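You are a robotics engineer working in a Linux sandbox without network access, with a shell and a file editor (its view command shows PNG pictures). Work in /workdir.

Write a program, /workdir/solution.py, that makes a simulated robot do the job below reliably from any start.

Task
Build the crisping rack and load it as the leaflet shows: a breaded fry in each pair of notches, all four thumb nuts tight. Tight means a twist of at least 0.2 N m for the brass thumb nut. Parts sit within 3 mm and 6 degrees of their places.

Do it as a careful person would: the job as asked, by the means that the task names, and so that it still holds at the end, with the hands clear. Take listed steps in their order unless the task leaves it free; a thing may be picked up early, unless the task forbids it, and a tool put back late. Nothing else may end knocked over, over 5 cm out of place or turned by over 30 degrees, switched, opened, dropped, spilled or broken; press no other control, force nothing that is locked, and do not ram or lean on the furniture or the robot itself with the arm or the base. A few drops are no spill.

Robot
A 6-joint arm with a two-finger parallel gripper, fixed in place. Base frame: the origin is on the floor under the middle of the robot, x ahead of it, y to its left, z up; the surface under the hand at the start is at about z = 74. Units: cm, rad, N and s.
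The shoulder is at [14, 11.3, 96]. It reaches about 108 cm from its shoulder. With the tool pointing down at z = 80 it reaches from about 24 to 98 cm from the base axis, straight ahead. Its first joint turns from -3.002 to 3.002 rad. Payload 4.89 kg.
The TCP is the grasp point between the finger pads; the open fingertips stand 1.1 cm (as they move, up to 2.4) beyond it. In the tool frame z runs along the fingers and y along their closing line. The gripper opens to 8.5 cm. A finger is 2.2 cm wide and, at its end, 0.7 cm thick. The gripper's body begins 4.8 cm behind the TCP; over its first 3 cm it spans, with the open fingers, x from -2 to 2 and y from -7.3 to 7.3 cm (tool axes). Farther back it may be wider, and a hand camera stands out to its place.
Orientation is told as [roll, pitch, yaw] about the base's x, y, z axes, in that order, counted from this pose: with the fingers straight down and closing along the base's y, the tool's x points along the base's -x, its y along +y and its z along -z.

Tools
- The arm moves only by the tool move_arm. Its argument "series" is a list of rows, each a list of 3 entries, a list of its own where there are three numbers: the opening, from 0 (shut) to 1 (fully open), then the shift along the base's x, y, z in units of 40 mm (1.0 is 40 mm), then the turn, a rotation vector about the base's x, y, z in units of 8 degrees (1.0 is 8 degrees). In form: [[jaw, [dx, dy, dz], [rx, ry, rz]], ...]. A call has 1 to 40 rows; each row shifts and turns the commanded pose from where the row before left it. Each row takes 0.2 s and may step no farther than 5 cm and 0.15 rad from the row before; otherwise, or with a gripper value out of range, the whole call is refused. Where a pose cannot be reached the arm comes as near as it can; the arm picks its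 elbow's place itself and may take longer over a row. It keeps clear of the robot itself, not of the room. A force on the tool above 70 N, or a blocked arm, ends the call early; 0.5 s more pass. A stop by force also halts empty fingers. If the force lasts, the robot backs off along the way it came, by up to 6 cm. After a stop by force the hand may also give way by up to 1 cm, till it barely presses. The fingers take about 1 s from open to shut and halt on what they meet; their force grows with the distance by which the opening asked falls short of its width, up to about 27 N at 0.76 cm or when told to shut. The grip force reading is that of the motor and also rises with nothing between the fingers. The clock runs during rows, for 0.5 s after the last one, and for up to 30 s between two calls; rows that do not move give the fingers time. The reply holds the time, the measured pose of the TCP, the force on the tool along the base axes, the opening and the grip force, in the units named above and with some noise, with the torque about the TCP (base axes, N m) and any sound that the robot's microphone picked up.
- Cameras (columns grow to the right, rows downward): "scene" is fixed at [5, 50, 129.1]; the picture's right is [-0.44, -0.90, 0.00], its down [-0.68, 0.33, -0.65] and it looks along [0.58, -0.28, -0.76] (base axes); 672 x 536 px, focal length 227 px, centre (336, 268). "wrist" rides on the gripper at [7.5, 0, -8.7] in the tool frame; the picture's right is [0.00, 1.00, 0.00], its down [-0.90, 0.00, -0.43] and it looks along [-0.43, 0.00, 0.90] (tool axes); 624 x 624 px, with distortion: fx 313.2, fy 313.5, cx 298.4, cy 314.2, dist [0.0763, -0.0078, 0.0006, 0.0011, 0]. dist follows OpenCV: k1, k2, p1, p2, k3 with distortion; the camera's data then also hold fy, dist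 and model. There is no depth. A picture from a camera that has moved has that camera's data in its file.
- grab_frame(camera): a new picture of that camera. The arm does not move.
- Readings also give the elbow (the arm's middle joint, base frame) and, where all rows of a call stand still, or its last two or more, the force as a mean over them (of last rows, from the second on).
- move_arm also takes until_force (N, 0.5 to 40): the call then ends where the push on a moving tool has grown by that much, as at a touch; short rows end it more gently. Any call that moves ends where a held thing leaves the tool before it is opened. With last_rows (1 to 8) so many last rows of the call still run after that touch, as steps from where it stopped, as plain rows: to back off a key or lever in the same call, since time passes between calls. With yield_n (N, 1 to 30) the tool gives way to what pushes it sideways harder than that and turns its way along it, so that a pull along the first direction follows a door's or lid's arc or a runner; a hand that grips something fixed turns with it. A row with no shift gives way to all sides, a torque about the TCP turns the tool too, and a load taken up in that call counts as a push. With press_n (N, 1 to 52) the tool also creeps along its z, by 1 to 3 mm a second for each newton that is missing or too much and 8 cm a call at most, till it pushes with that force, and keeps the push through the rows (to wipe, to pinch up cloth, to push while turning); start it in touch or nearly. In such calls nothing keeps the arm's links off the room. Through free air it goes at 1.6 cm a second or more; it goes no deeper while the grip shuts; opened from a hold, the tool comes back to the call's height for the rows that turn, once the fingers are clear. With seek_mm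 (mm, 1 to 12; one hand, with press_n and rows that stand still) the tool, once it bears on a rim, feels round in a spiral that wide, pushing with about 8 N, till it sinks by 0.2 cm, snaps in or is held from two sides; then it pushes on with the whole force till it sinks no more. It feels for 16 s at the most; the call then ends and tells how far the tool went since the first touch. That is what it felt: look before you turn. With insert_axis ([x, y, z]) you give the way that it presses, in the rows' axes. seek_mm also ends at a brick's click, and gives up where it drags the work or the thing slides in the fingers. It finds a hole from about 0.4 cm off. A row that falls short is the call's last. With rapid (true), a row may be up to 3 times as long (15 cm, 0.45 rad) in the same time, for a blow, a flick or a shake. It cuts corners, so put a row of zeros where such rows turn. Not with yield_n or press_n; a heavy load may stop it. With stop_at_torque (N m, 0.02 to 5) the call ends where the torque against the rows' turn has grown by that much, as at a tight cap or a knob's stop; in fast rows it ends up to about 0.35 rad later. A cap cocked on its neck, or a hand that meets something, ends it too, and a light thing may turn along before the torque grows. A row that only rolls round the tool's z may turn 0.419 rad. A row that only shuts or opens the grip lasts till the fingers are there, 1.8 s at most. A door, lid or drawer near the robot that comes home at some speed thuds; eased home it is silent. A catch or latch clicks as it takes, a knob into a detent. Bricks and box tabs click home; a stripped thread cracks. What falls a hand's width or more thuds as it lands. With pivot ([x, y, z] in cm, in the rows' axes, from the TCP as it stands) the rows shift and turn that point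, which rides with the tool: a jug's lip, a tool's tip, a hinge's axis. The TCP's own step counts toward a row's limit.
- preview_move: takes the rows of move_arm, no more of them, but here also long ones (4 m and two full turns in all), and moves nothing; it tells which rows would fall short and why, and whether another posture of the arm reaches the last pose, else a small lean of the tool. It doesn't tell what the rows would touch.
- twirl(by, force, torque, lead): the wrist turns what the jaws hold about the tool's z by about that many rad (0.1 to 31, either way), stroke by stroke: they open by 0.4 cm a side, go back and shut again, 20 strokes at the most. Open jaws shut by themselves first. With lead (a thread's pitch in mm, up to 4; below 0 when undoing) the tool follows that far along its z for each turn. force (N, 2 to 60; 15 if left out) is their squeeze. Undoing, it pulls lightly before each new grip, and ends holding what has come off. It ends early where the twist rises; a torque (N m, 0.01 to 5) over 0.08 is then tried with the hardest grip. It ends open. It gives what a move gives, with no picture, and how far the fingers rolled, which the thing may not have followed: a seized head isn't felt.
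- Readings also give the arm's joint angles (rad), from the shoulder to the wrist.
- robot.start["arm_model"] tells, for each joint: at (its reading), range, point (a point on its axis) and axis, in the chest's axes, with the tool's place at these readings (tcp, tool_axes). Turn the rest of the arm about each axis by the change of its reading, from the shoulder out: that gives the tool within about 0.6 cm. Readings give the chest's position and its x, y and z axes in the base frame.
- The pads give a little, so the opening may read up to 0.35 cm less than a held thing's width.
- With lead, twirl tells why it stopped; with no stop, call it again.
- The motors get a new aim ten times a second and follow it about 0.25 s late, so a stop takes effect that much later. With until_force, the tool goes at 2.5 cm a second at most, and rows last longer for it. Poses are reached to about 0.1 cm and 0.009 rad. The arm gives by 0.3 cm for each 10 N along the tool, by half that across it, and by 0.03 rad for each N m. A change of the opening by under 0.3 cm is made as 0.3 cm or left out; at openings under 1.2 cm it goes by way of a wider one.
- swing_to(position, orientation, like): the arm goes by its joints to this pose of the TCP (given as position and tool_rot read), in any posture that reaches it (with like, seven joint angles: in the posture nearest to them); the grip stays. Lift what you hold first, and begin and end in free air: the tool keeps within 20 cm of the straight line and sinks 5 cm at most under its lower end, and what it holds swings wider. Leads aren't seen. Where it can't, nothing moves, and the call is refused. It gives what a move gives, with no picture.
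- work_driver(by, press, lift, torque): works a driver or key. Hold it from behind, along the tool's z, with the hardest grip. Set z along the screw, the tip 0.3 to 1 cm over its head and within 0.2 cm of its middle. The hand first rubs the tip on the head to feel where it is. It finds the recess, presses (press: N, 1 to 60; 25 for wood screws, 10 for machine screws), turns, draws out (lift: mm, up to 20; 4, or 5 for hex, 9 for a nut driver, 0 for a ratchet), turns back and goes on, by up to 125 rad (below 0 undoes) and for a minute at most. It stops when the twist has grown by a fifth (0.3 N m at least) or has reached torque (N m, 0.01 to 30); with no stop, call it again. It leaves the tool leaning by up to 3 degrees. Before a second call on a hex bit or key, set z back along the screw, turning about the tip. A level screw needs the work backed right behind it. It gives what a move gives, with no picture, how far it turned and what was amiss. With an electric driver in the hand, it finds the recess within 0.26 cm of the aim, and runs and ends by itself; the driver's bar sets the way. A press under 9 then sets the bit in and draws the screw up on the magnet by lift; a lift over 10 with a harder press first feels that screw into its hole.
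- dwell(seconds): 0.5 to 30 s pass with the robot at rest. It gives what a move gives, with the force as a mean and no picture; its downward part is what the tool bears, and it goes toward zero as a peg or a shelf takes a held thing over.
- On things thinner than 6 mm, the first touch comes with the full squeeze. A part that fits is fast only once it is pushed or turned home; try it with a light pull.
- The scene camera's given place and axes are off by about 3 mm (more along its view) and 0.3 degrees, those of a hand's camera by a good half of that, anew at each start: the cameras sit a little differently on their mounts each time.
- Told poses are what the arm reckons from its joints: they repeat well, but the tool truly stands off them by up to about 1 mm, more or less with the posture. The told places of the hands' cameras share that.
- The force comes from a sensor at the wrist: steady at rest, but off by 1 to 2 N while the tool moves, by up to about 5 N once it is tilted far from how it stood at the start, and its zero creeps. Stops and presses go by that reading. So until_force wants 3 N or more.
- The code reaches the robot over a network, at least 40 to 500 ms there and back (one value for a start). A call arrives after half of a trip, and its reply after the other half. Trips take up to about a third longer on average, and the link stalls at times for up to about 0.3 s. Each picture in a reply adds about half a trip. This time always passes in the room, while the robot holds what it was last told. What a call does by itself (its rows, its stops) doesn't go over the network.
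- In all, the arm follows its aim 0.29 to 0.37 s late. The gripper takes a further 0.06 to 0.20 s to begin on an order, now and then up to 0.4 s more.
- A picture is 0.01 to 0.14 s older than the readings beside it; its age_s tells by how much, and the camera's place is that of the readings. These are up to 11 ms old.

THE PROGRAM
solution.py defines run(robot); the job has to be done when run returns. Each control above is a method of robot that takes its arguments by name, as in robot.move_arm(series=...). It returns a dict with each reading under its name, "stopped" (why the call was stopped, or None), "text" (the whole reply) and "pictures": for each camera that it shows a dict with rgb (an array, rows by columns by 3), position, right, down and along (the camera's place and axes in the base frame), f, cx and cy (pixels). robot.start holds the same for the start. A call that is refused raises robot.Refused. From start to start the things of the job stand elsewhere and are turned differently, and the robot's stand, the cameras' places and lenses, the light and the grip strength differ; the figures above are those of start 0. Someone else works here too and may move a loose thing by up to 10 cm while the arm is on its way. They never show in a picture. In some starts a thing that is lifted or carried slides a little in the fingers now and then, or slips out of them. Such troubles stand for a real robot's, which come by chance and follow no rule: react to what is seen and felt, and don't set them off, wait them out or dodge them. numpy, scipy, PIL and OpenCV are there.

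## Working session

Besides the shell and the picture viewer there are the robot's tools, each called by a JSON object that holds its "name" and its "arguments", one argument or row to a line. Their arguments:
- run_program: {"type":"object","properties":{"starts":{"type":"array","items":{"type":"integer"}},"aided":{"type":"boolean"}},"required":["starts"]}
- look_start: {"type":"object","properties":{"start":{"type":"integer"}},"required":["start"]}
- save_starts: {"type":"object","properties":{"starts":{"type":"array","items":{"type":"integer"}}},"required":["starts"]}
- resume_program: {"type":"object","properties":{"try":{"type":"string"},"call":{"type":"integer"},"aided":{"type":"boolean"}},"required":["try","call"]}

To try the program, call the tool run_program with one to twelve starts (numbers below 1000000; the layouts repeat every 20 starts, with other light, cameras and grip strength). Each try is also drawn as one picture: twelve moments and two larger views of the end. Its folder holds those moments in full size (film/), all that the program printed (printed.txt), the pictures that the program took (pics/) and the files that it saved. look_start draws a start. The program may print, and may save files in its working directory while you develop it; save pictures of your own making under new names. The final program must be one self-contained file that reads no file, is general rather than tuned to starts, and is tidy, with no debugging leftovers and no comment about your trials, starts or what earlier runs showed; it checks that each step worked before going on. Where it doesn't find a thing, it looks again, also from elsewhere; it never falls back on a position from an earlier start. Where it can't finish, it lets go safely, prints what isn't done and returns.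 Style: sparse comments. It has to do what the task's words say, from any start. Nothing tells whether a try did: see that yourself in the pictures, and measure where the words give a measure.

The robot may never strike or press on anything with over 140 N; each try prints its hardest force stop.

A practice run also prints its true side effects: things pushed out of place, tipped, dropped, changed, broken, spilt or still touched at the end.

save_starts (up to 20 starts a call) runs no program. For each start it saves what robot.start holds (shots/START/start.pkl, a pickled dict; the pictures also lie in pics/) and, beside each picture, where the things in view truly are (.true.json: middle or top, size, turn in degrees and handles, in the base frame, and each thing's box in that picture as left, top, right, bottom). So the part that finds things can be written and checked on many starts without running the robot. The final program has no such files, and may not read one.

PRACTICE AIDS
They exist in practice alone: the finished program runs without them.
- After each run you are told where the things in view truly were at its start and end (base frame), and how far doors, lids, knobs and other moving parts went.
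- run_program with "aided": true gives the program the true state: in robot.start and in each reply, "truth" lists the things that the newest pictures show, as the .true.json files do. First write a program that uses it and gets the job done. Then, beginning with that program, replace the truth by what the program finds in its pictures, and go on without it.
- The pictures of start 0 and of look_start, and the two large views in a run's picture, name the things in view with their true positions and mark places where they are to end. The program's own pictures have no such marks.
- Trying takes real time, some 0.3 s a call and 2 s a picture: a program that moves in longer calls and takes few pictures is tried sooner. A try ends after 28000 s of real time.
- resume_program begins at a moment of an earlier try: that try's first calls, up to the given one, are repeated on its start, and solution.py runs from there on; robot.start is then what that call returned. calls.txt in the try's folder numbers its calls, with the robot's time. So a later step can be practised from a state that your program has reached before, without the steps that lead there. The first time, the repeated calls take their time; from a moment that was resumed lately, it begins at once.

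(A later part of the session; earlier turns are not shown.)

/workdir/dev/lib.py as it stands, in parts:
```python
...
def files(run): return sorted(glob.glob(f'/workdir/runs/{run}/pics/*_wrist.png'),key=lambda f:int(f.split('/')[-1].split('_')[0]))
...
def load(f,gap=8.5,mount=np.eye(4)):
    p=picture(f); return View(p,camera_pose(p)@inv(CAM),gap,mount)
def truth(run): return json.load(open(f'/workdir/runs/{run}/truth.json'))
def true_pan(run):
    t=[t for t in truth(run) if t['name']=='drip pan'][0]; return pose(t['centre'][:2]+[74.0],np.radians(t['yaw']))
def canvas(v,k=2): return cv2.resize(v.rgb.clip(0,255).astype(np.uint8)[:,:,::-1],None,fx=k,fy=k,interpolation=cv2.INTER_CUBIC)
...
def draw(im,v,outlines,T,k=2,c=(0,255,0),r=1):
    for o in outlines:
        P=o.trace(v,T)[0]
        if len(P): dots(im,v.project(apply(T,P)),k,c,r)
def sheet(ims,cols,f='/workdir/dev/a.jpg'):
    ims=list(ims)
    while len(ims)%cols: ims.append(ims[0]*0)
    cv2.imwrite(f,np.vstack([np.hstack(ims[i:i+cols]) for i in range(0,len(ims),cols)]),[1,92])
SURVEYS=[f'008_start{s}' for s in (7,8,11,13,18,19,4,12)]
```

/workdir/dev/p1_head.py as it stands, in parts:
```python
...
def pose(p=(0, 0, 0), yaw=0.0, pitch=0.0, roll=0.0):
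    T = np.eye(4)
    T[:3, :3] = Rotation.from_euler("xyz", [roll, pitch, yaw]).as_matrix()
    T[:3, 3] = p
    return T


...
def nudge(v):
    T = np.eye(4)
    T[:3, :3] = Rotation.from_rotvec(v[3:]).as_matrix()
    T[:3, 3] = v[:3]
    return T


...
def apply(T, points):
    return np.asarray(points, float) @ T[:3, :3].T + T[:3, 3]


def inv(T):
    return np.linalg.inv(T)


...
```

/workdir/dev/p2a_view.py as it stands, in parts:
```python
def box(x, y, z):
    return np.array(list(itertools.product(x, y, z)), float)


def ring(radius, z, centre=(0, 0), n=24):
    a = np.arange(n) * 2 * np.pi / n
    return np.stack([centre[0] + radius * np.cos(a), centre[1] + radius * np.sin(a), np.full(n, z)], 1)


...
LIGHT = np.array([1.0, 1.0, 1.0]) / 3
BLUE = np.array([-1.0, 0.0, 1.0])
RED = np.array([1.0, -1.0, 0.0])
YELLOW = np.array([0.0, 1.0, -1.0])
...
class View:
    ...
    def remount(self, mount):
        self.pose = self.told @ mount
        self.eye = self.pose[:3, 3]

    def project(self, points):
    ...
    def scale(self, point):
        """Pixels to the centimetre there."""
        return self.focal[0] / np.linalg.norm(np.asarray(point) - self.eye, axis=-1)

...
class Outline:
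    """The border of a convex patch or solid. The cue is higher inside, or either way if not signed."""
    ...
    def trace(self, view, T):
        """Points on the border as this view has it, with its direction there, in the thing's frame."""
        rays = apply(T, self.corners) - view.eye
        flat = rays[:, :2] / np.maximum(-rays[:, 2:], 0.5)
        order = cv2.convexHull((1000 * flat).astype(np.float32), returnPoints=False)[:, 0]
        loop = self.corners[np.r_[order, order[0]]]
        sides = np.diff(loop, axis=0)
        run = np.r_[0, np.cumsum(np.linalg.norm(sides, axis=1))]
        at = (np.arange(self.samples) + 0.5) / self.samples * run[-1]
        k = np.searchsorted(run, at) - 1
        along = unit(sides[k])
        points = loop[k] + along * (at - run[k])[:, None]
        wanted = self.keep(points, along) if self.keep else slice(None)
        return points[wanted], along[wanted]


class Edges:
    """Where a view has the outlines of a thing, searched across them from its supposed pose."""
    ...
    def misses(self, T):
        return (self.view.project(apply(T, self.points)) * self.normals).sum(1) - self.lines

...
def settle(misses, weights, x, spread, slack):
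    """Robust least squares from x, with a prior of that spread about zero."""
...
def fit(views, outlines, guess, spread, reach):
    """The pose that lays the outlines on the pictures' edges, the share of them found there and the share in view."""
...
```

View /workdir/dev/a.jpg

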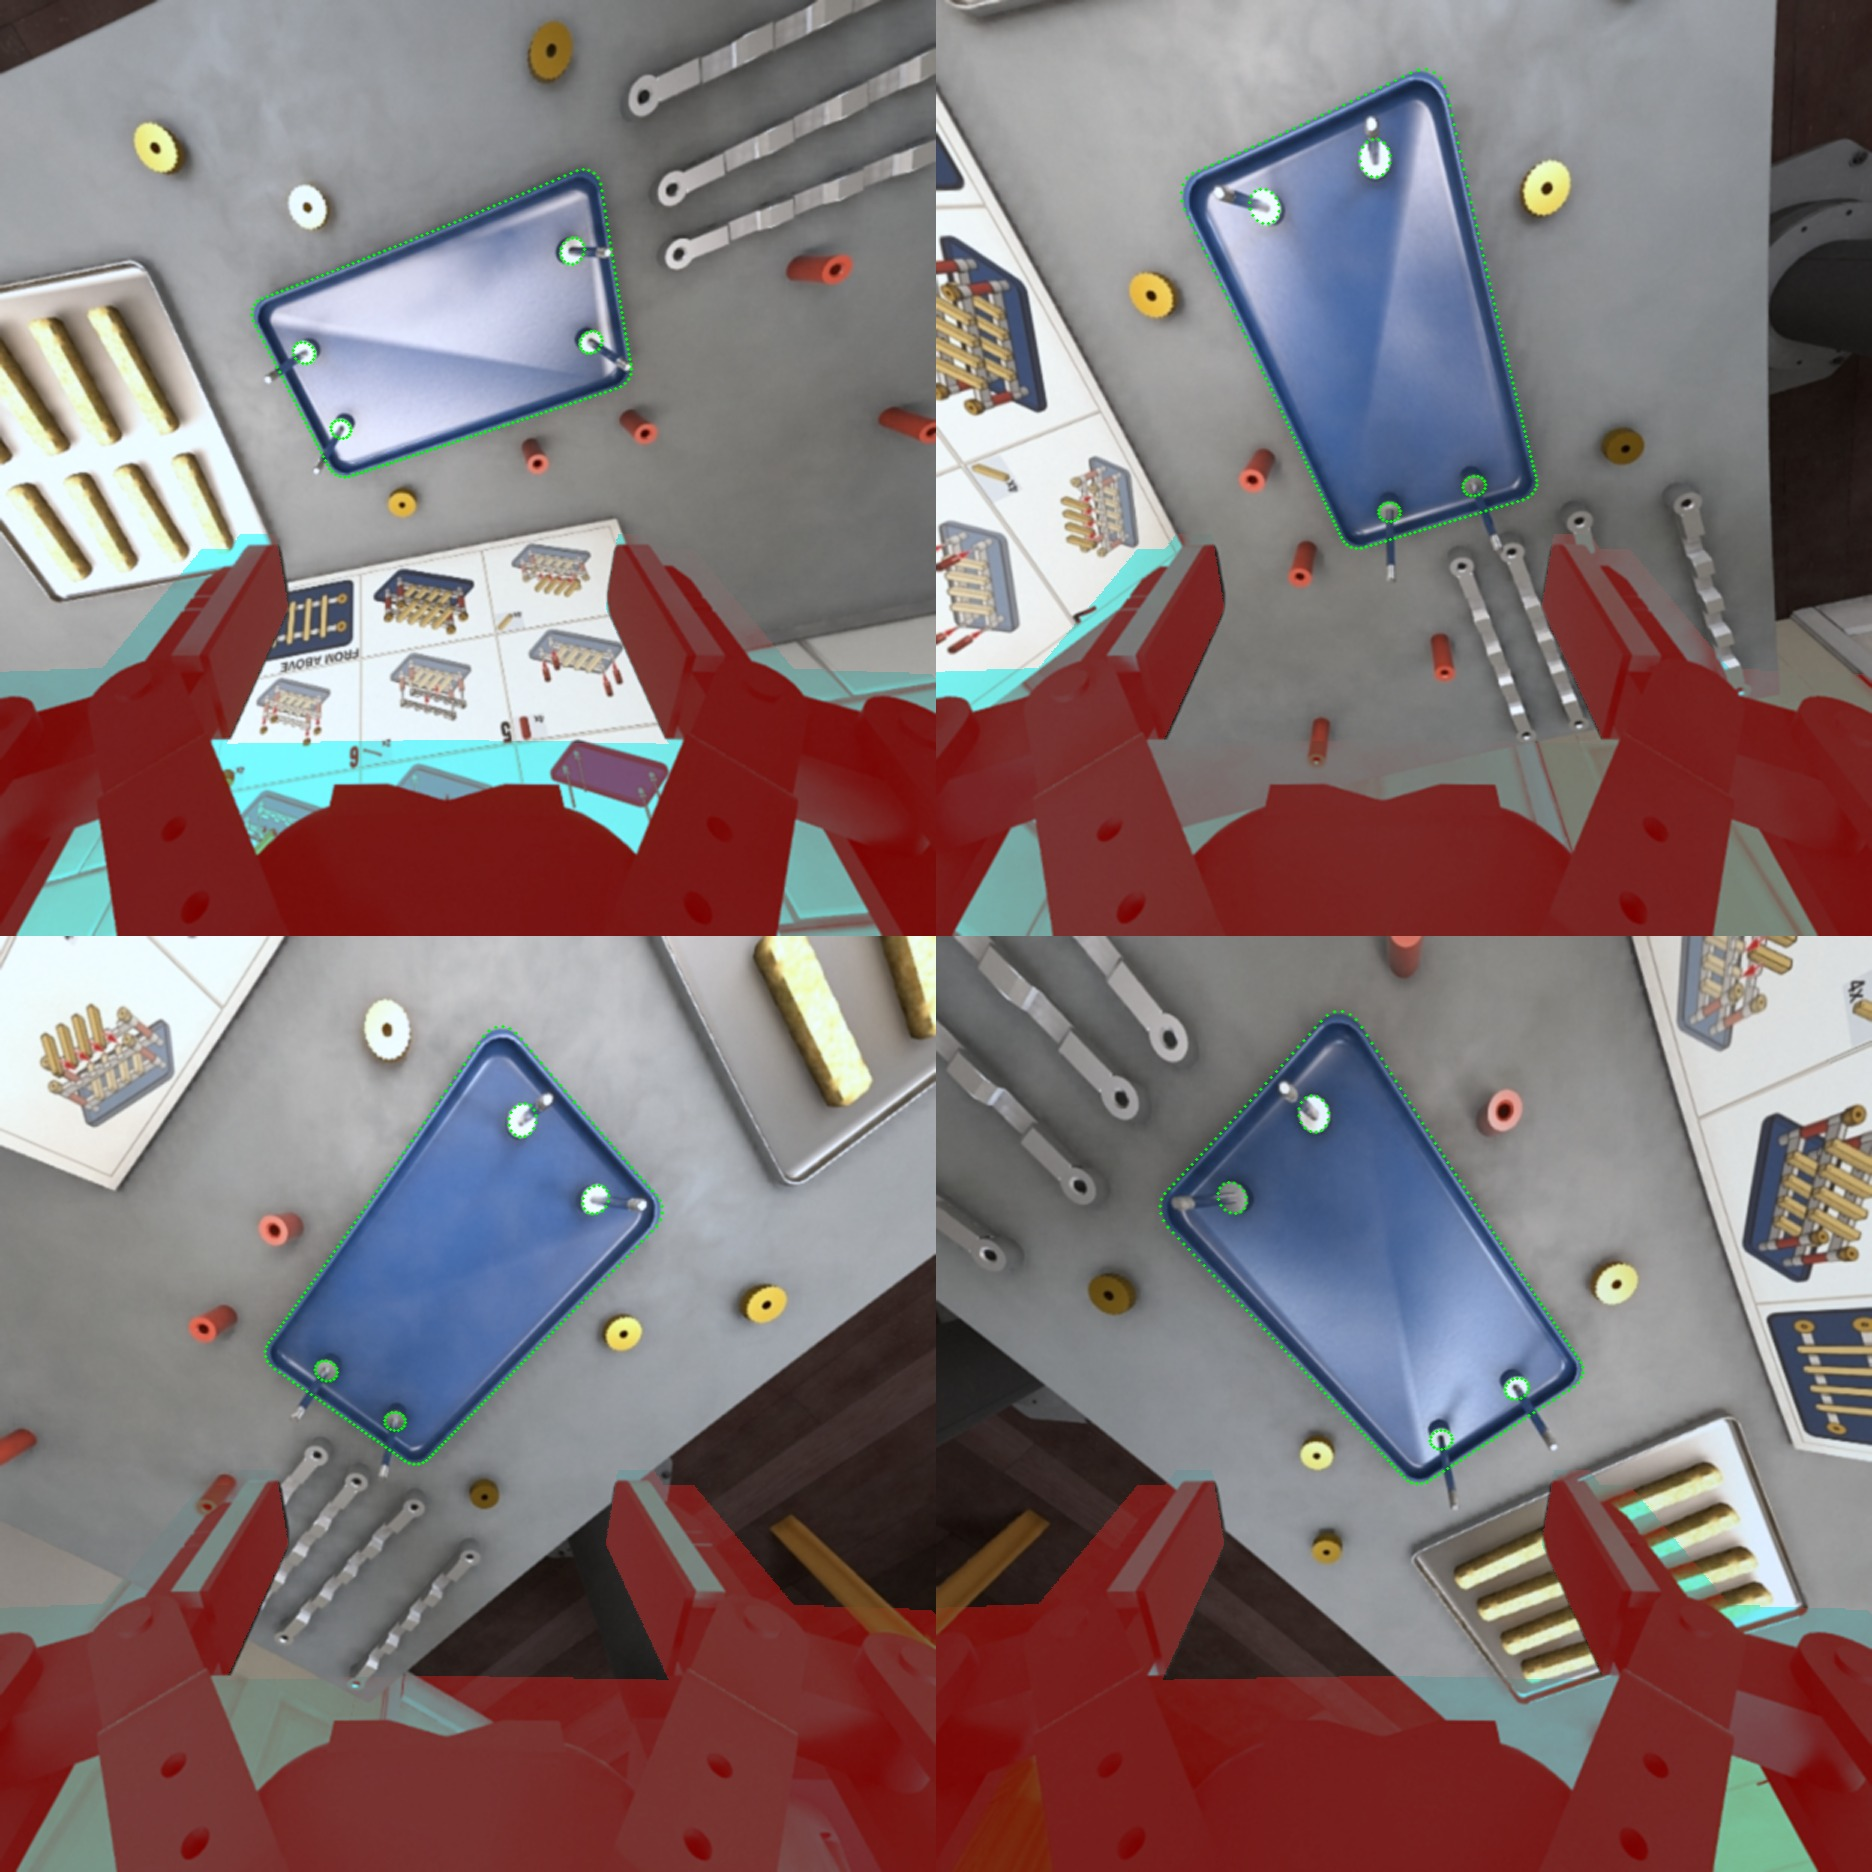

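```bash
cd /workdir; cat > dev/t2.py <<'E'
exec(open('/workdir/dev/lib.py').read())
def rim(a,b,c,z,rho):
    P=[]
    for su,sv in itertools.product((-1,1),repeat=2):
        for t in np.linspace(0,np.pi/2,7):
            for e in np.linspace(-1.2,1.2,9):
                r=c-rho+rho*np.cos(e)
                P.append([su*(a-c+r*np.cos(t)),sv*(b-c+r*np.sin(t)),z+rho*np.sin(e)])
    return np.array(P)
POSTS=list(itertools.product((-11.5,11.5),(-3.6,3.6)))
par=[float(x) for x in sys.argv[1:6]]
RIM=Outline(rim(*par),BLUE,samples=200,contrast=.04)
COL=[Outline(ring(.9,2.2,p),LIGHT,samples=16) for p in POSTS]
SH=[Outline(np.r_[ring(.3,5,p),ring(.3,9.5,p)],BLUE,samples=20,keep=lambda P,a:np.abs(a[:,2])>.9) for p in POSTS]
for run in SURVEYS:
    V=[load(f) for f in files(run)[1:]]
    G=true_pan(run); x=np.zeros(18); spread=np.array([.3,.3,.3,.006,.006,.006, .5,.5,0,0,0,.03, .3,.3,.3, 0,0,0])
    for reach in (6,4,2,2):
        for v in V: v.remount(nudge(x[:6]))
        T=G@nudge(x[6:12])
        E=[(Edges(v,[RIM],T,reach),Edges(v,COL,T,reach),Edges(v,SH,T,reach)) for v in V]
        def mis(y,split=False):
            T=G@nudge(y[6:12]); out=[]
            for v,(a,b,c) in zip(V,E):
                v.remount(nudge(y[:6]))
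                P=a.points+np.c_[np.sign(a.points[:,:2])*y[12:14],np.full(len(a.points),y[14])]
                out+=[(v.project(apply(T,P))*a.normals).sum(1)-a.lines,b.misses(T),c.misses(T)]
            return out if split else np.concatenate(out)
        W=[e.weights for t in E for e in t]
        x=settle(mis,np.concatenate(W),x,spread,reach)
    R=mis(x,True)
    rms=lambda k:np.median(np.abs(np.concatenate(R[k::3])[np.concatenate(W[k::3])>.9]))
    print(run[9:],x[:3],np.degrees(x[3:6]),x[[6,7]],np.degrees(x[11]).round(2),x[12:15],[round(float(rms(k)),2) for k in range(3)])
E
python3 dev/t2.py 14.5 8.5 1.5 1.4 .2;
```

```text
7 [ 0.11  -0.134 -0.381] [-0.114 -0.177  0.02 ] [0.076 0.049] 0.06 [0.035 0.028 0.189] [0.14, 0.27, 0.81]
8 [-0.028  0.01  -0.074] [-0.069 -0.079  0.007] [ 0.059 -0.027] 0.29 [0.047 0.042 0.152] [0.19, 0.44, 0.72]
11 [-0.094 -0.086 -0.225] [-0.351 -0.028 -0.103] [0.093 0.041] -0.28 [0.024 0.026 0.22 ] [0.15, 0.49, 0.98]
13 [-0.162 -0.021 -0.417] [-0.258 -0.014  0.286] [ 0.013 -0.187] 0.31 [0.017 0.012 0.231] [0.16, 0.44, 0.83]
18 [ 0.015  0.113 -0.16 ] [0.141 0.049 0.049] [-0.038  0.005] -0.01 [0.035 0.033 0.179] [0.18, 0.46, 0.83]
19 [-0.068 -0.184  0.042] [-0.238  0.143  0.063] [0.055 0.019] 0.24 [0.026 0.014 0.23 ] [0.14, 0.4, 0.9]
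4 [-0.013 -0.064  0.244] [-0.024  0.22  -0.167] [-0.038 -0.067] -0.15 [0.03  0.028 0.191] [0.15, 0.31, 0.77]
12 [-0.228 -0.187  0.008] [-0.053  0.087 -0.029] [-0.003  0.049] 0.0 [0.038 0.03  0.209] [0.14, 0.43, 0.96]
```

```bash
cd /workdir; sed -i 's/rms=lambda k:.*/rms=lambda k:(lambda r:(round(float(np.median(r)),2),round(float(np.median(np.abs(r-np.median(r)))),2)))(np.concatenate(R[k::3])[np.concatenate(W[k::3])>.9])/; s/\[round(float(rms(k)),2) for k in range(3)\]/[rms(k) for k in range(3)]/' dev/t2.py; python3 dev/t2.py 14.53 8.53 1.5 1.6 .2; echo;  python3 dev/t2.py 14.53 8.53 1.7 1.6 .25
```

```text
7 [ 0.113 -0.131 -0.382] [-0.111 -0.179  0.017] [0.076 0.049] 0.06 [ 0.004 -0.002 -0.008] [(-0.01, 0.13), (-0.21, 0.21), (0.79, 0.59)]
8 [-0.03   0.018 -0.075] [-0.063 -0.076  0.001] [ 0.057 -0.027] 0.29 [ 0.013  0.006 -0.024] [(-0.01, 0.18), (-0.36, 0.28), (0.68, 0.34)]
11 [-0.081 -0.104 -0.23 ] [-0.381 -0.045 -0.117] [0.092 0.041] -0.26 [-0.01  -0.004  0.033] [(-0.01, 0.14), (-0.44, 0.3), (0.95, 0.48)]
13 [-0.161 -0.022 -0.419] [-0.259 -0.016  0.286] [ 0.013 -0.187] 0.31 [-0.012 -0.017  0.03 ] [(-0.02, 0.15), (-0.38, 0.25), (0.74, 0.52)]
18 [ 0.017  0.111 -0.163] [0.136 0.048 0.049] [-0.038  0.005] -0.01 [ 0.004  0.003 -0.017] [(-0.01, 0.17), (-0.43, 0.27), (0.82, 0.44)]
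19 [-0.071 -0.18   0.042] [-0.233  0.147  0.063] [0.054 0.019] 0.24 [-0.004 -0.015  0.031] [(-0.0, 0.13), (-0.34, 0.28), (0.9, 0.36)]
4 [-0.013 -0.064  0.243] [-0.025  0.221 -0.166] [-0.039 -0.068] -0.15 [-0.    -0.002 -0.007] [(-0.0, 0.14), (-0.28, 0.23), (0.76, 0.45)]
12 [-0.227 -0.186  0.006] [-0.053  0.087 -0.028] [-0.003  0.049] -0.0 [0.008 0.    0.012] [(-0.01, 0.13), (-0.39, 0.28), (0.94, 0.53)]

7 [ 0.105 -0.128 -0.379] [-0.105 -0.166  0.018] [0.077 0.049] 0.06 [ 0.003 -0.002 -0.019] [(-0.02, 0.11), (-0.21, 0.21), (0.79, 0.58)]
8 [-0.038  0.022 -0.076] [-0.056 -0.063  0.002] [ 0.059 -0.027] 0.3 [ 0.013  0.007 -0.036] [(-0.03, 0.17), (-0.36, 0.28), (0.68, 0.32)]
11 [-0.083 -0.095 -0.23 ] [-0.37  -0.044 -0.112] [0.092 0.041] -0.27 [-0.012 -0.005  0.028] [(-0.02, 0.13), (-0.45, 0.3), (0.96, 0.5)]
13 [-0.165 -0.017 -0.418] [-0.252 -0.009  0.287] [ 0.013 -0.187] 0.31 [-0.013 -0.017  0.021] [(-0.03, 0.14), (-0.38, 0.26), (0.76, 0.52)]
18 [ 0.02   0.114 -0.164] [0.142 0.044 0.048] [-0.037  0.004] -0.01 [ 0.005  0.003 -0.027] [(-0.02, 0.16), (-0.42, 0.26), (0.83, 0.43)]
19 [-0.069 -0.179  0.042] [-0.231  0.144  0.063] [0.055 0.019] 0.25 [-0.006 -0.015  0.021] [(-0.01, 0.12), (-0.34, 0.29), (0.88, 0.37)]
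4 [-0.011 -0.062  0.243] [-0.02   0.217 -0.168] [-0.037 -0.068] -0.15 [-0.001 -0.002 -0.019] [(-0.01, 0.13), (-0.28, 0.23), (0.76, 0.45)]
12 [-0.224 -0.181  0.009] [-0.045  0.081 -0.027] [-0.002  0.049] -0.0 [ 0.007 -0.    -0.   ] [(-0.02, 0.12), (-0.4, 0.28), (0.94, 0.53)]
```

```bash
cd /workdir; python3 - <<'E'
exec(open('/workdir/dev/lib.py').read())
f=files('007_start0'); print(len(f))
ims=[]
for k,x in enumerate(f[1:]):
    im=cv2.resize(cv2.imread(x)[:530],None,fx=.42,fy=.42,interpolation=cv2.INTER_AREA); cv2.putText(im,str(k+1),(3,16),0,.6,(0,255,0),2); ims.append(im)
sheet(ims,7)
E
cut -c1-110 runs/007_start0/calls.txt | head -5
```

```text
31
1 4.7 s move_arm
2 6.6 s move_arm
3 8.4 s move_arm
4 10.3 s move_arm
5 13.4 s move_arm
```

View /workdir/dev/a.jpg

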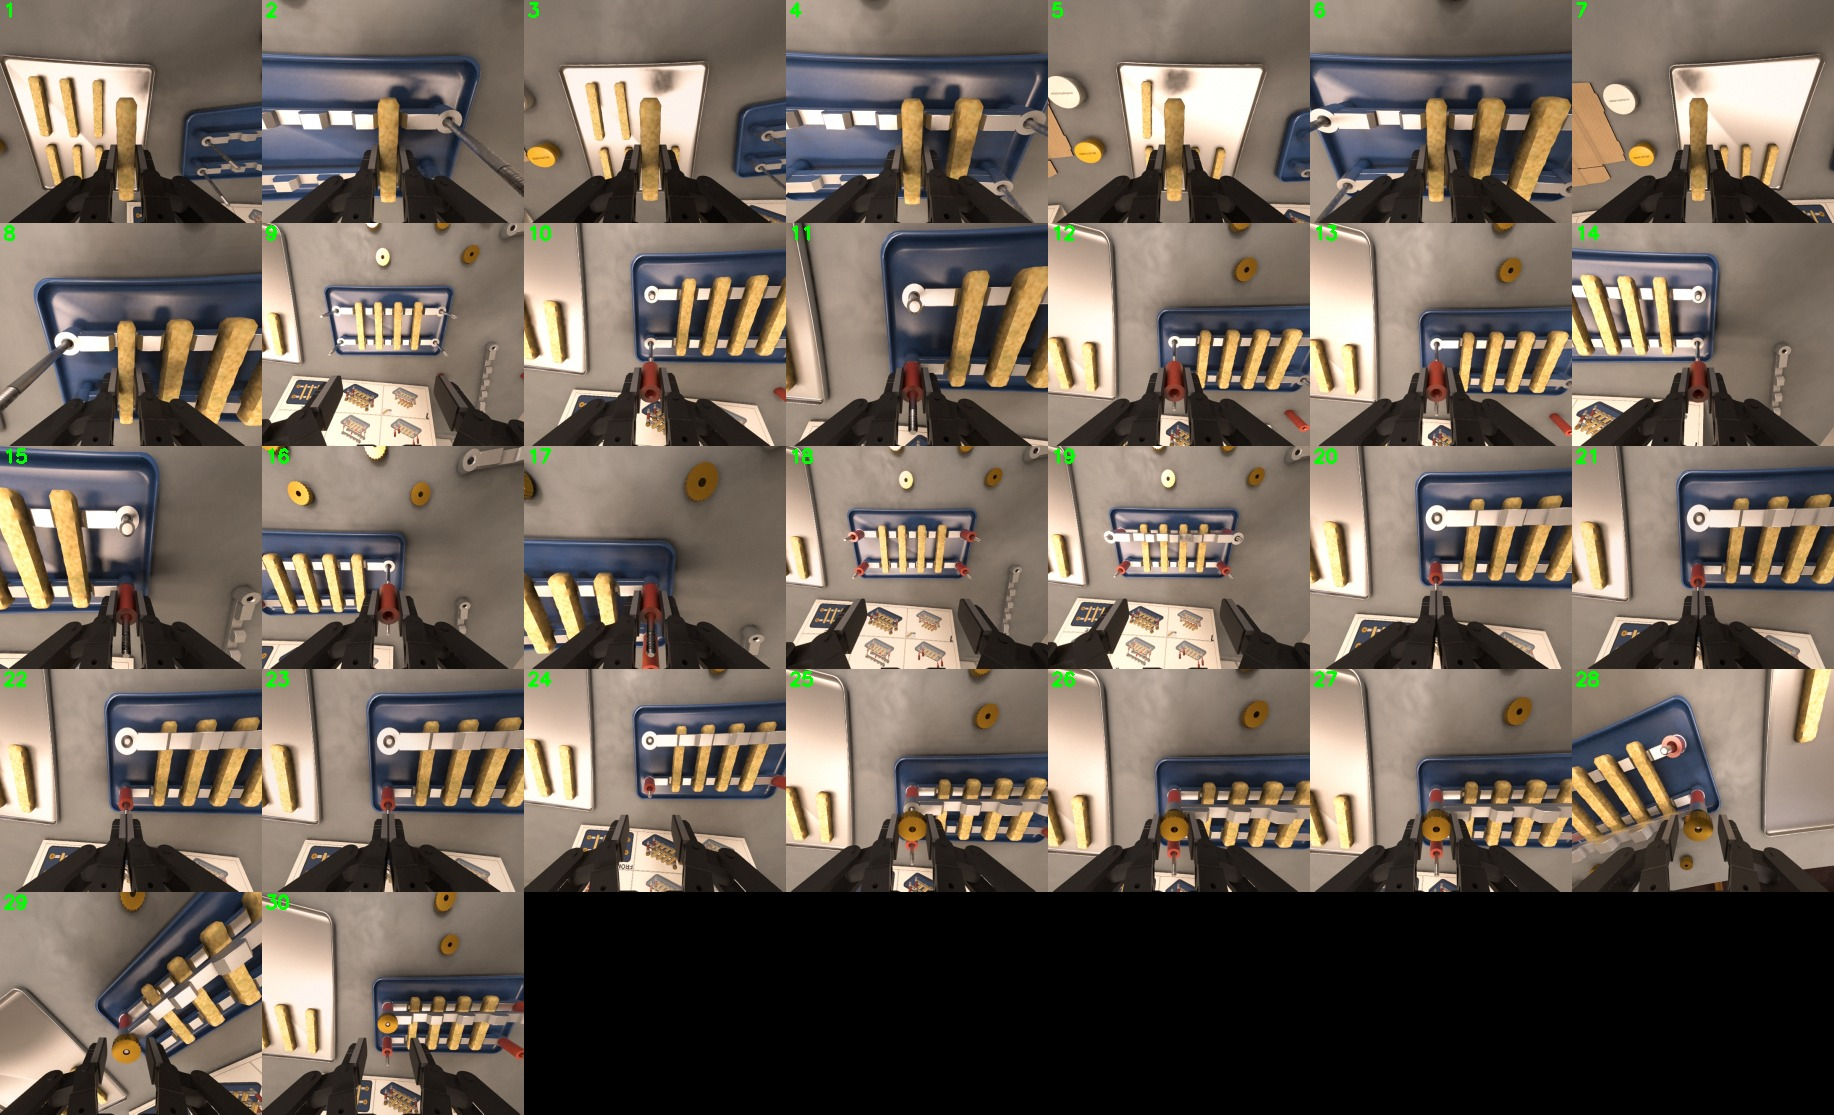

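```bash
cd /workdir; python3 - <<'E'
exec(open('/workdir/dev/lib.py').read())
f=files('007_start0'); g=files('006_start0')
G=lambda im:(255*(im/255.)**.75).astype(np.uint8)
z=lambda x:cv2.resize(G(cv2.imread(x))[300:540,240:365],None,fx=3,fy=3,interpolation=cv2.INTER_CUBIC)
top=np.hstack([z(f[k]) for k in (10,14,25,27,3)])
y=lambda x:cv2.resize(G(cv2.imread(x))[0:540,215:387],(375,1177),interpolation=cv2.INTER_CUBIC)
bot=np.hstack([y(g[k]) for k in (2,3,4,6,9)])
cv2.imwrite('dev/a.jpg',np.vstack([top,bot]),[1,92])
E
```

```text
(no output)
```

View /workdir/dev/a.jpg

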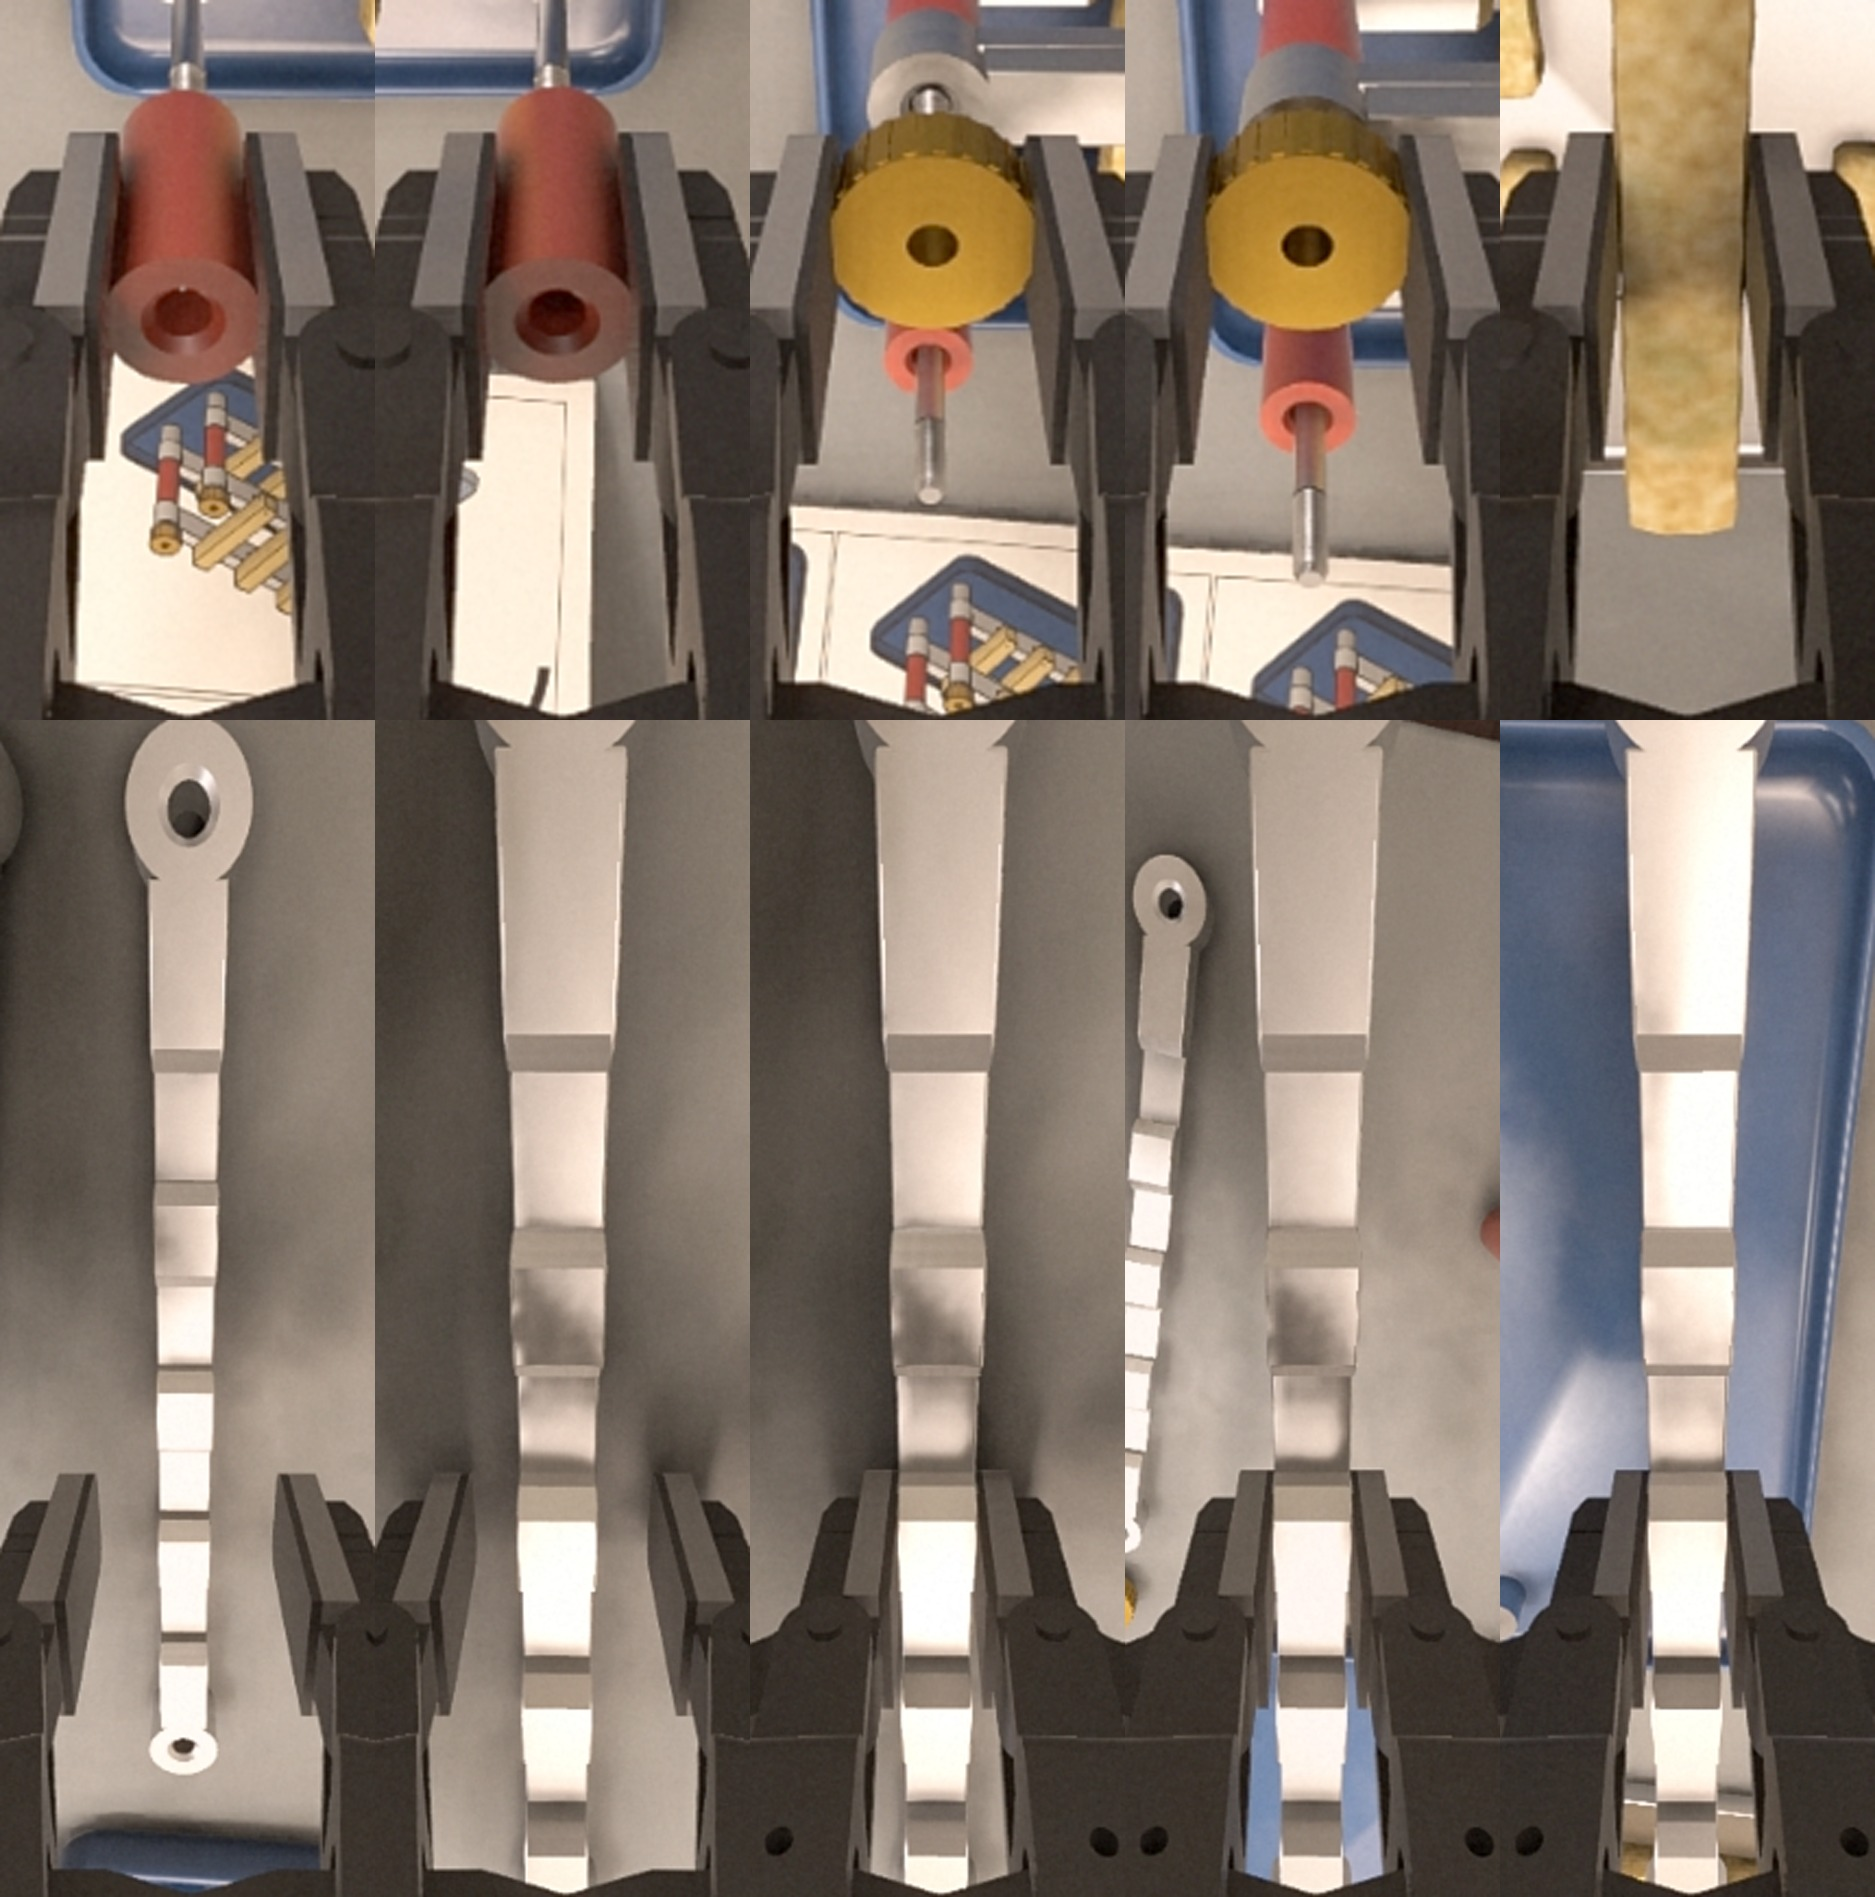

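```bash
cd /workdir; python3 - <<'E'
import re
s=open('dev/p2a_view.py').read()
s=s.replace("wanted = self.keep(points, along) if self.keep else slice(None)","wanted = self.keep(points, apply(inv(T), view.eye)) if self.keep else slice(None)")
open('dev/p2a_view.py','w').write(s)
E
cat > dev/p2b_parts.py <<'E'


POSTS = list(itertools.product((-11.5, 11.5), (-3.6, 3.6)))
POST_TOP = 11.3
NOTCHES = (-6.57, -2.19, 2.19, 6.57)


def pan_outlines():
    tube = [[su * (12.83 + r * np.cos(t)), sv * (6.83 + r * np.sin(t)), 1.59 + 0.25 * np.sin(e)]
            for su, sv in itertools.product((-1, 1), repeat=2) for t in np.linspace(0, np.pi / 2, 7)
            for e in np.linspace(-1.2, 1.2, 9) for r in [1.45 + 0.25 * np.cos(e)]]
    return [Outline(np.array(tube), BLUE, contrast=0.04, samples=240)]


def rail_outlines():
    def notch_floor(c):
        def open_above(P, eye):
            return np.abs(P[:, 0] + (eye[0] - P[:, 0]) / (eye[2] - P[:, 2]) - c) < 1.3
        return Outline(box((c - 1.05, c + 1.05), (-0.7, 0.7), [-0.1]), LIGHT, False, 0.015, 18, open_above)

    ends = [-10.55] + [c + d for c in NOTCHES for d in (-1.4, 1.4)] + [10.55]
    outlines = [notch_floor(c) for c in NOTCHES]
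    for span in zip(ends[::2], ends[1::2]):
        outlines.append(Outline(box(span, (-0.7, 0.7), [0.9]), LIGHT, False, 0.015, 20,
                                lambda P, eye: np.abs(P[:, 0]) < 10.3))
    for u in (-11.5, 11.5):
        outlines.append(Outline(ring(1.05, 0.9, (u, 0)), LIGHT, False, 0.015, 20,
                                lambda P, eye: np.abs(P[:, 0]) > 10.8))
        outlines.append(Outline(ring(0.36, 0.76, (u, 0)), -LIGHT, contrast=0.05, samples=16))
    return outlines


def barrel(radius, height):
    return np.r_[ring(radius, -height / 2), ring(radius, height / 2)]


def fry_corners():
    section = np.array([(0.88, 0.7), (0.7, 0.88), (-0.7, 0.88), (-0.88, 0.7)])
    section = np.r_[section, -section]
    return np.concatenate([np.c_[np.full(8, side * x), size * section]
                           for side in (-1, 1) for x, size in ((4.9, 1.0), (5.4, 0.7))])


PAN = pan_outlines()
RAIL = rail_outlines()
SPACER = [Outline(barrel(0.95, 4.0), RED, contrast=0.04, samples=60)]
NUT = [Outline(barrel(1.38, 1.4), [YELLOW, LIGHT / 2], samples=48),
       Outline(ring(0.33, 0.7), -LIGHT, contrast=0.05, samples=20)]
FRY = [Outline(fry_corners(), YELLOW, contrast=0.025, samples=120)]
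FLAT = np.array([0.6, 0.6, 0, 0, 0, 0.1])


def calibrate(views, pan):
    """The hand camera's error on its mount, and the pan's pose, from views of the pan's rim."""
    x = np.zeros(12)
    spread = np.array([0.3] * 3 + [0.006] * 3 + [0.5, 0.5, 0, 0, 0, 0.03])

    def misses(y):
        for view in views:
            view.remount(nudge(y[:6]))
        return np.concatenate([e.misses(pan @ nudge(y[6:])) for e in edges])

    for reach in (7, 4, 2, 2):
        edges = [Edges(view, PAN, pan @ nudge(x[6:]), reach) for view in views]
        weights = np.concatenate([e.weights for e in edges])
        x = settle(misses, weights, x, spread, reach)
        agreed = weights @ (np.abs(misses(x)) < 0.7) / max(len(weights), 1)
    return nudge(x[:6]), pan @ nudge(x[6:]), agreed
E
cat >> dev/lib.py <<'E'
def survey(run):
    V=[load(f) for f in files(run)[1:]]
    M,pan,ok=calibrate(V,true_pan(run)); return V,M,pan,ok
def true_things(run,name):
    return [pose(t['centre'],np.radians(t['yaw']+(90 if 'fry' in name else 0))) for t in truth(run) if t['name']==name]
E
cat > dev/t3.py <<'E'
exec(open('/workdir/dev/lib.py').read())
rows=[]
for run in SURVEYS:
    V,M,pan,ok=survey(run); out=[]
    for G in true_things(run,'notched rail'):
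        T,s,n=fit(V,RAIL,G,[.3,.3,.3,0,0,.02],.3)
        d=inv(G)@T; out.append((round(d[2,3],2),round(s,2)))
        for v in V:
            if v.scale(T[:3,3])<7: continue
            e=Edges(v,RAIL,T,2)
            if not len(e.points): continue
            r=e.misses(T); P=e.points
            J=np.stack([(e.misses(T@nudge(1e-3*np.eye(6)[k]))-r)/1e-3 for k in range(3)],1)
            rows.append(np.c_[P,r,J,e.weights])
    print(run,round(ok,2),out)
A=np.concatenate(rows); A=A[A[:,7]>.9]
cross=(np.abs(A[:,1])<.6)&(np.abs(A[:,0])<9)
for x in np.unique(np.abs(A[cross,0]).round(2)):
    B=A[cross&(np.abs(np.abs(A[:,0])-x)<.006)]
    if len(B)<30: continue
    J=np.c_[B[:,4]*np.sign(B[:,0]),B[:,6]]; w=np.ones(len(B))
    for _ in range(8):
        d=-np.linalg.solve((J.T*w)@J+1e-3*np.eye(2),(J.T*w)@B[:,3]); w=1/(1+((B[:,3]+J@d)/.4)**2)**2
    print(x,B[0,2],len(B),'->',x+d[0],B[0,2]+d[1],np.median(np.abs(B[:,3]+J@d)))
E
python3 dev/t3.py
```

```text
008_start7 0.94 [(np.float64(0.05), np.float64(0.9)), (np.float64(-0.03), np.float64(0.88)), (np.float64(-0.01), np.float64(0.84)), (np.float64(0.0), np.float64(0.88))]
008_start8 0.87 [(np.float64(-0.0), np.float64(0.83)), (np.float64(-0.02), np.float64(0.85)), (np.float64(0.0), np.float64(0.85)), (np.float64(0.02), np.float64(0.88))]
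008_start11 0.96 [(np.float64(0.01), np.float64(0.78)), (np.float64(-0.01), np.float64(0.76)), (np.float64(0.0), np.float64(0.8)), (np.float64(0.01), np.float64(0.81))]
008_start13 0.92 [(np.float64(0.15), np.float64(0.82)), (np.float64(0.08), np.float64(0.86)), (np.float64(0.03), np.float64(0.84)), (np.float64(0.04), np.float64(0.87))]
008_start18 0.92 [(np.float64(0.13), np.float64(0.82)), (np.float64(0.04), np.float64(0.8)), (np.float64(0.02), np.float64(0.82)), (np.float64(0.09), np.float64(0.85))]
008_start19 0.93 [(np.float64(0.03), np.float64(0.86)), (np.float64(-0.01), np.float64(0.89)), (np.float64(-0.02), np.float64(0.86)), (np.float64(0.01), np.float64(0.88))]
008_start4 0.91 [(np.float64(-0.04), np.float64(0.84)), (np.float64(0.06), np.float64(0.84)), (np.float64(0.0), np.float64(0.85)), (np.float64(0.04), np.float64(0.86))]
008_start12 0.93 [(np.float64(0.09), np.float64(0.78)), (np.float64(0.1), np.float64(0.84)), (np.float64(0.01), np.float64(0.84)), (np.float64(0.05), np.float64(0.84))]
0.79 0.9 281 -> 0.7704207016418702 0.8785882337315104 0.10764070067165868
1.14 -0.1 197 -> 1.1444690374138529 0.48127452963984807 0.1815665019087358
3.24 -0.1 211 -> 3.2388418559655414 0.4988914848258067 0.22691988130676155
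3.59 0.9 289 -> 3.6199637530669446 0.882819318405016 0.13158471964339813
5.17 0.9 304 -> 5.161190555479094 0.8961780678863998 0.1317983802931815
5.52 -0.1 185 -> 5.564026102682754 -0.0038414709630831684 0.382775230795139
7.62 -0.1 212 -> 7.6575474582535 -0.09547861110963911 0.3955092773042026
7.97 0.9 229 -> 8.012179588239889 0.8943873901245644 0.2158551492151179
```

```bash
cd /workdir; python3 - <<'E'
s=open('dev/p2b_parts.py').read()
a=s.index("def rail_outlines"); b=s.index("    for span in zip")
s=s[:a]+'''def rail_outlines():
    def lead_in(c):
        def open_above(P, eye):
            exit_at = P[:, 0] + 0.4 * (eye[0] - P[:, 0]) / (eye[2] - P[:, 2])
            return (np.abs(P[:, 1]) < 0.65) & (np.abs(exit_at - c) < 1.3)
        return Outline(box((c - 1.05, c + 1.05), (-0.7, 0.7), [0.5]), LIGHT, False, 0.015, 20, open_above)

    ends = [-10.55] + [c + d for c in NOTCHES for d in (-1.42, 1.42)] + [10.55]
    outlines = [lead_in(c) for c in NOTCHES]
'''+s[b:]
s=s.replace("(-6.57, -2.19, 2.19, 6.57)","(-6.6, -2.2, 2.2, 6.6)")
open('dev/p2b_parts.py','w').write(s)
E
python3 dev/t3.py | tail -9
cat > dev/t4.py <<'E'
exec(open('/workdir/dev/lib.py').read())
t=json.load(open('shots/0/pics/000_scene.true.json')) if os.path.exists('shots/0/pics/000_scene.true.json') else json.load(open(glob.glob('shots/0/pics/*scene*.true.json')[0]))
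t=t if isinstance(t,list) else t['things']
p=[x for x in t if x['name']=='drip pan'][0]; G=pose(p['centre'][:2]+[74],np.radians(p['yaw']))
V=[load(f) for f in files('004_start0')]
M,pan,ok=calibrate(V,G); print(M,inv(G)@pan,ok); pickle.dump((M,pan),open('dev/cal0.pkl','wb'))
ims=[]
for k in (4,5,6,7,8,9,10):
    v=load(files('006_start0')[k],1.4,M)
    G=v.tool@pose((0,0,1.75),0,0,np.pi)
    T,s,n=fit([v],RAIL,G,[.3,.1,.3,.02,.05,.01],.2); d=inv(G)@T
    print(k,d[:3,3],Rotation.from_matrix(d[:3,:3]).as_rotvec(),round(s,2),round(n,2), [round(fit([v],RAIL,G@pose((x,0,0)),[.3,.1,.3,.02,.05,.01],.2)[1],2) for x in (-.6,-.3,.3,.6)])
    im=canvas(v); draw(im,v,RAIL,T); ims.append(im[:1100,480:730])
sheet(ims,7)
E
python3 dev/t4.py
```

```text
008_start12 0.93 [(np.float64(0.07), np.float64(0.81)), (np.float64(0.08), np.float64(0.83)), (np.float64(0.01), np.float64(0.85)), (np.float64(0.05), np.float64(0.83))]
0.78 0.9 280 -> 0.7694740027258045 0.867326885497907 0.08657541574408889
1.15 0.5 287 -> 1.1553256651620378 0.5392803494398454 0.14835826106960373
3.25 0.5 287 -> 3.241301026857251 0.5246006718295588 0.18048380774653142
3.62 0.9 290 -> 3.6245985914562446 0.8981241840838615 0.11478699849408386
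5.18 0.9 303 -> 5.168821697531372 0.8603341376656705 0.10712983679270777
5.55 0.5 298 -> 5.561326370754009 0.4820521814511794 0.18411502036183702
7.65 0.5 322 -> 7.651690635446697 0.5029230490666705 0.30589994701714174
8.02 0.9 230 -> 8.019926561685452 0.9023980625679822 0.1718079784764085
[[ 1.     0.001 -0.003  0.583]
 [-0.001  1.     0.005 -0.552]
 [ 0.003 -0.005  1.    -0.454]
 [ 0.     0.     0.     1.   ]] [[ 1.     0.003  0.    -0.598]
 [-0.003  1.     0.    -0.444]
 [ 0.     0.     1.     0.   ]
 [ 0.     0.     0.     1.   ]] 0.7416303367722719
4 [ 0.017 -0.032  0.018] [ 0.    -0.001  0.004] 0.26 0.48 [np.float64(0.23), np.float64(0.27), np.float64(0.33), np.float64(0.44)]
5 [ 0.05  -0.045  0.025] [0.002 0.013 0.003] 0.29 0.48 [np.float64(0.21), np.float64(0.25), np.float64(0.31), np.float64(0.42)]
6 [ 0.021 -0.066  0.209] [0.001 0.021 0.002] 0.28 0.48 [np.float64(0.19), np.float64(0.25), np.float64(0.28), np.float64(0.4)]
7 [ 0.053 -0.025  0.048] [0.    0.023 0.002] 0.26 0.48 [np.float64(0.17), np.float64(0.25), np.float64(0.25), np.float64(0.38)]
8 [ 0.043 -0.058  0.086] [-0.     0.018  0.   ] 0.24 0.48 [np.float64(0.2), np.float64(0.23), np.float64(0.23), np.float64(0.37)]
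9 [ 0.054 -0.063  0.026] [0.002 0.019 0.   ] 0.26 0.48 [np.float64(0.19), np.float64(0.22), np.float64(0.25), np.float64(0.38)]
10 [-0.056 -0.026 -0.048] [0.001 0.016 0.005] 0.18 0.51 [np.float64(0.16), np.float64(0.14), np.float64(0.24), np.float64(0.34)]
```

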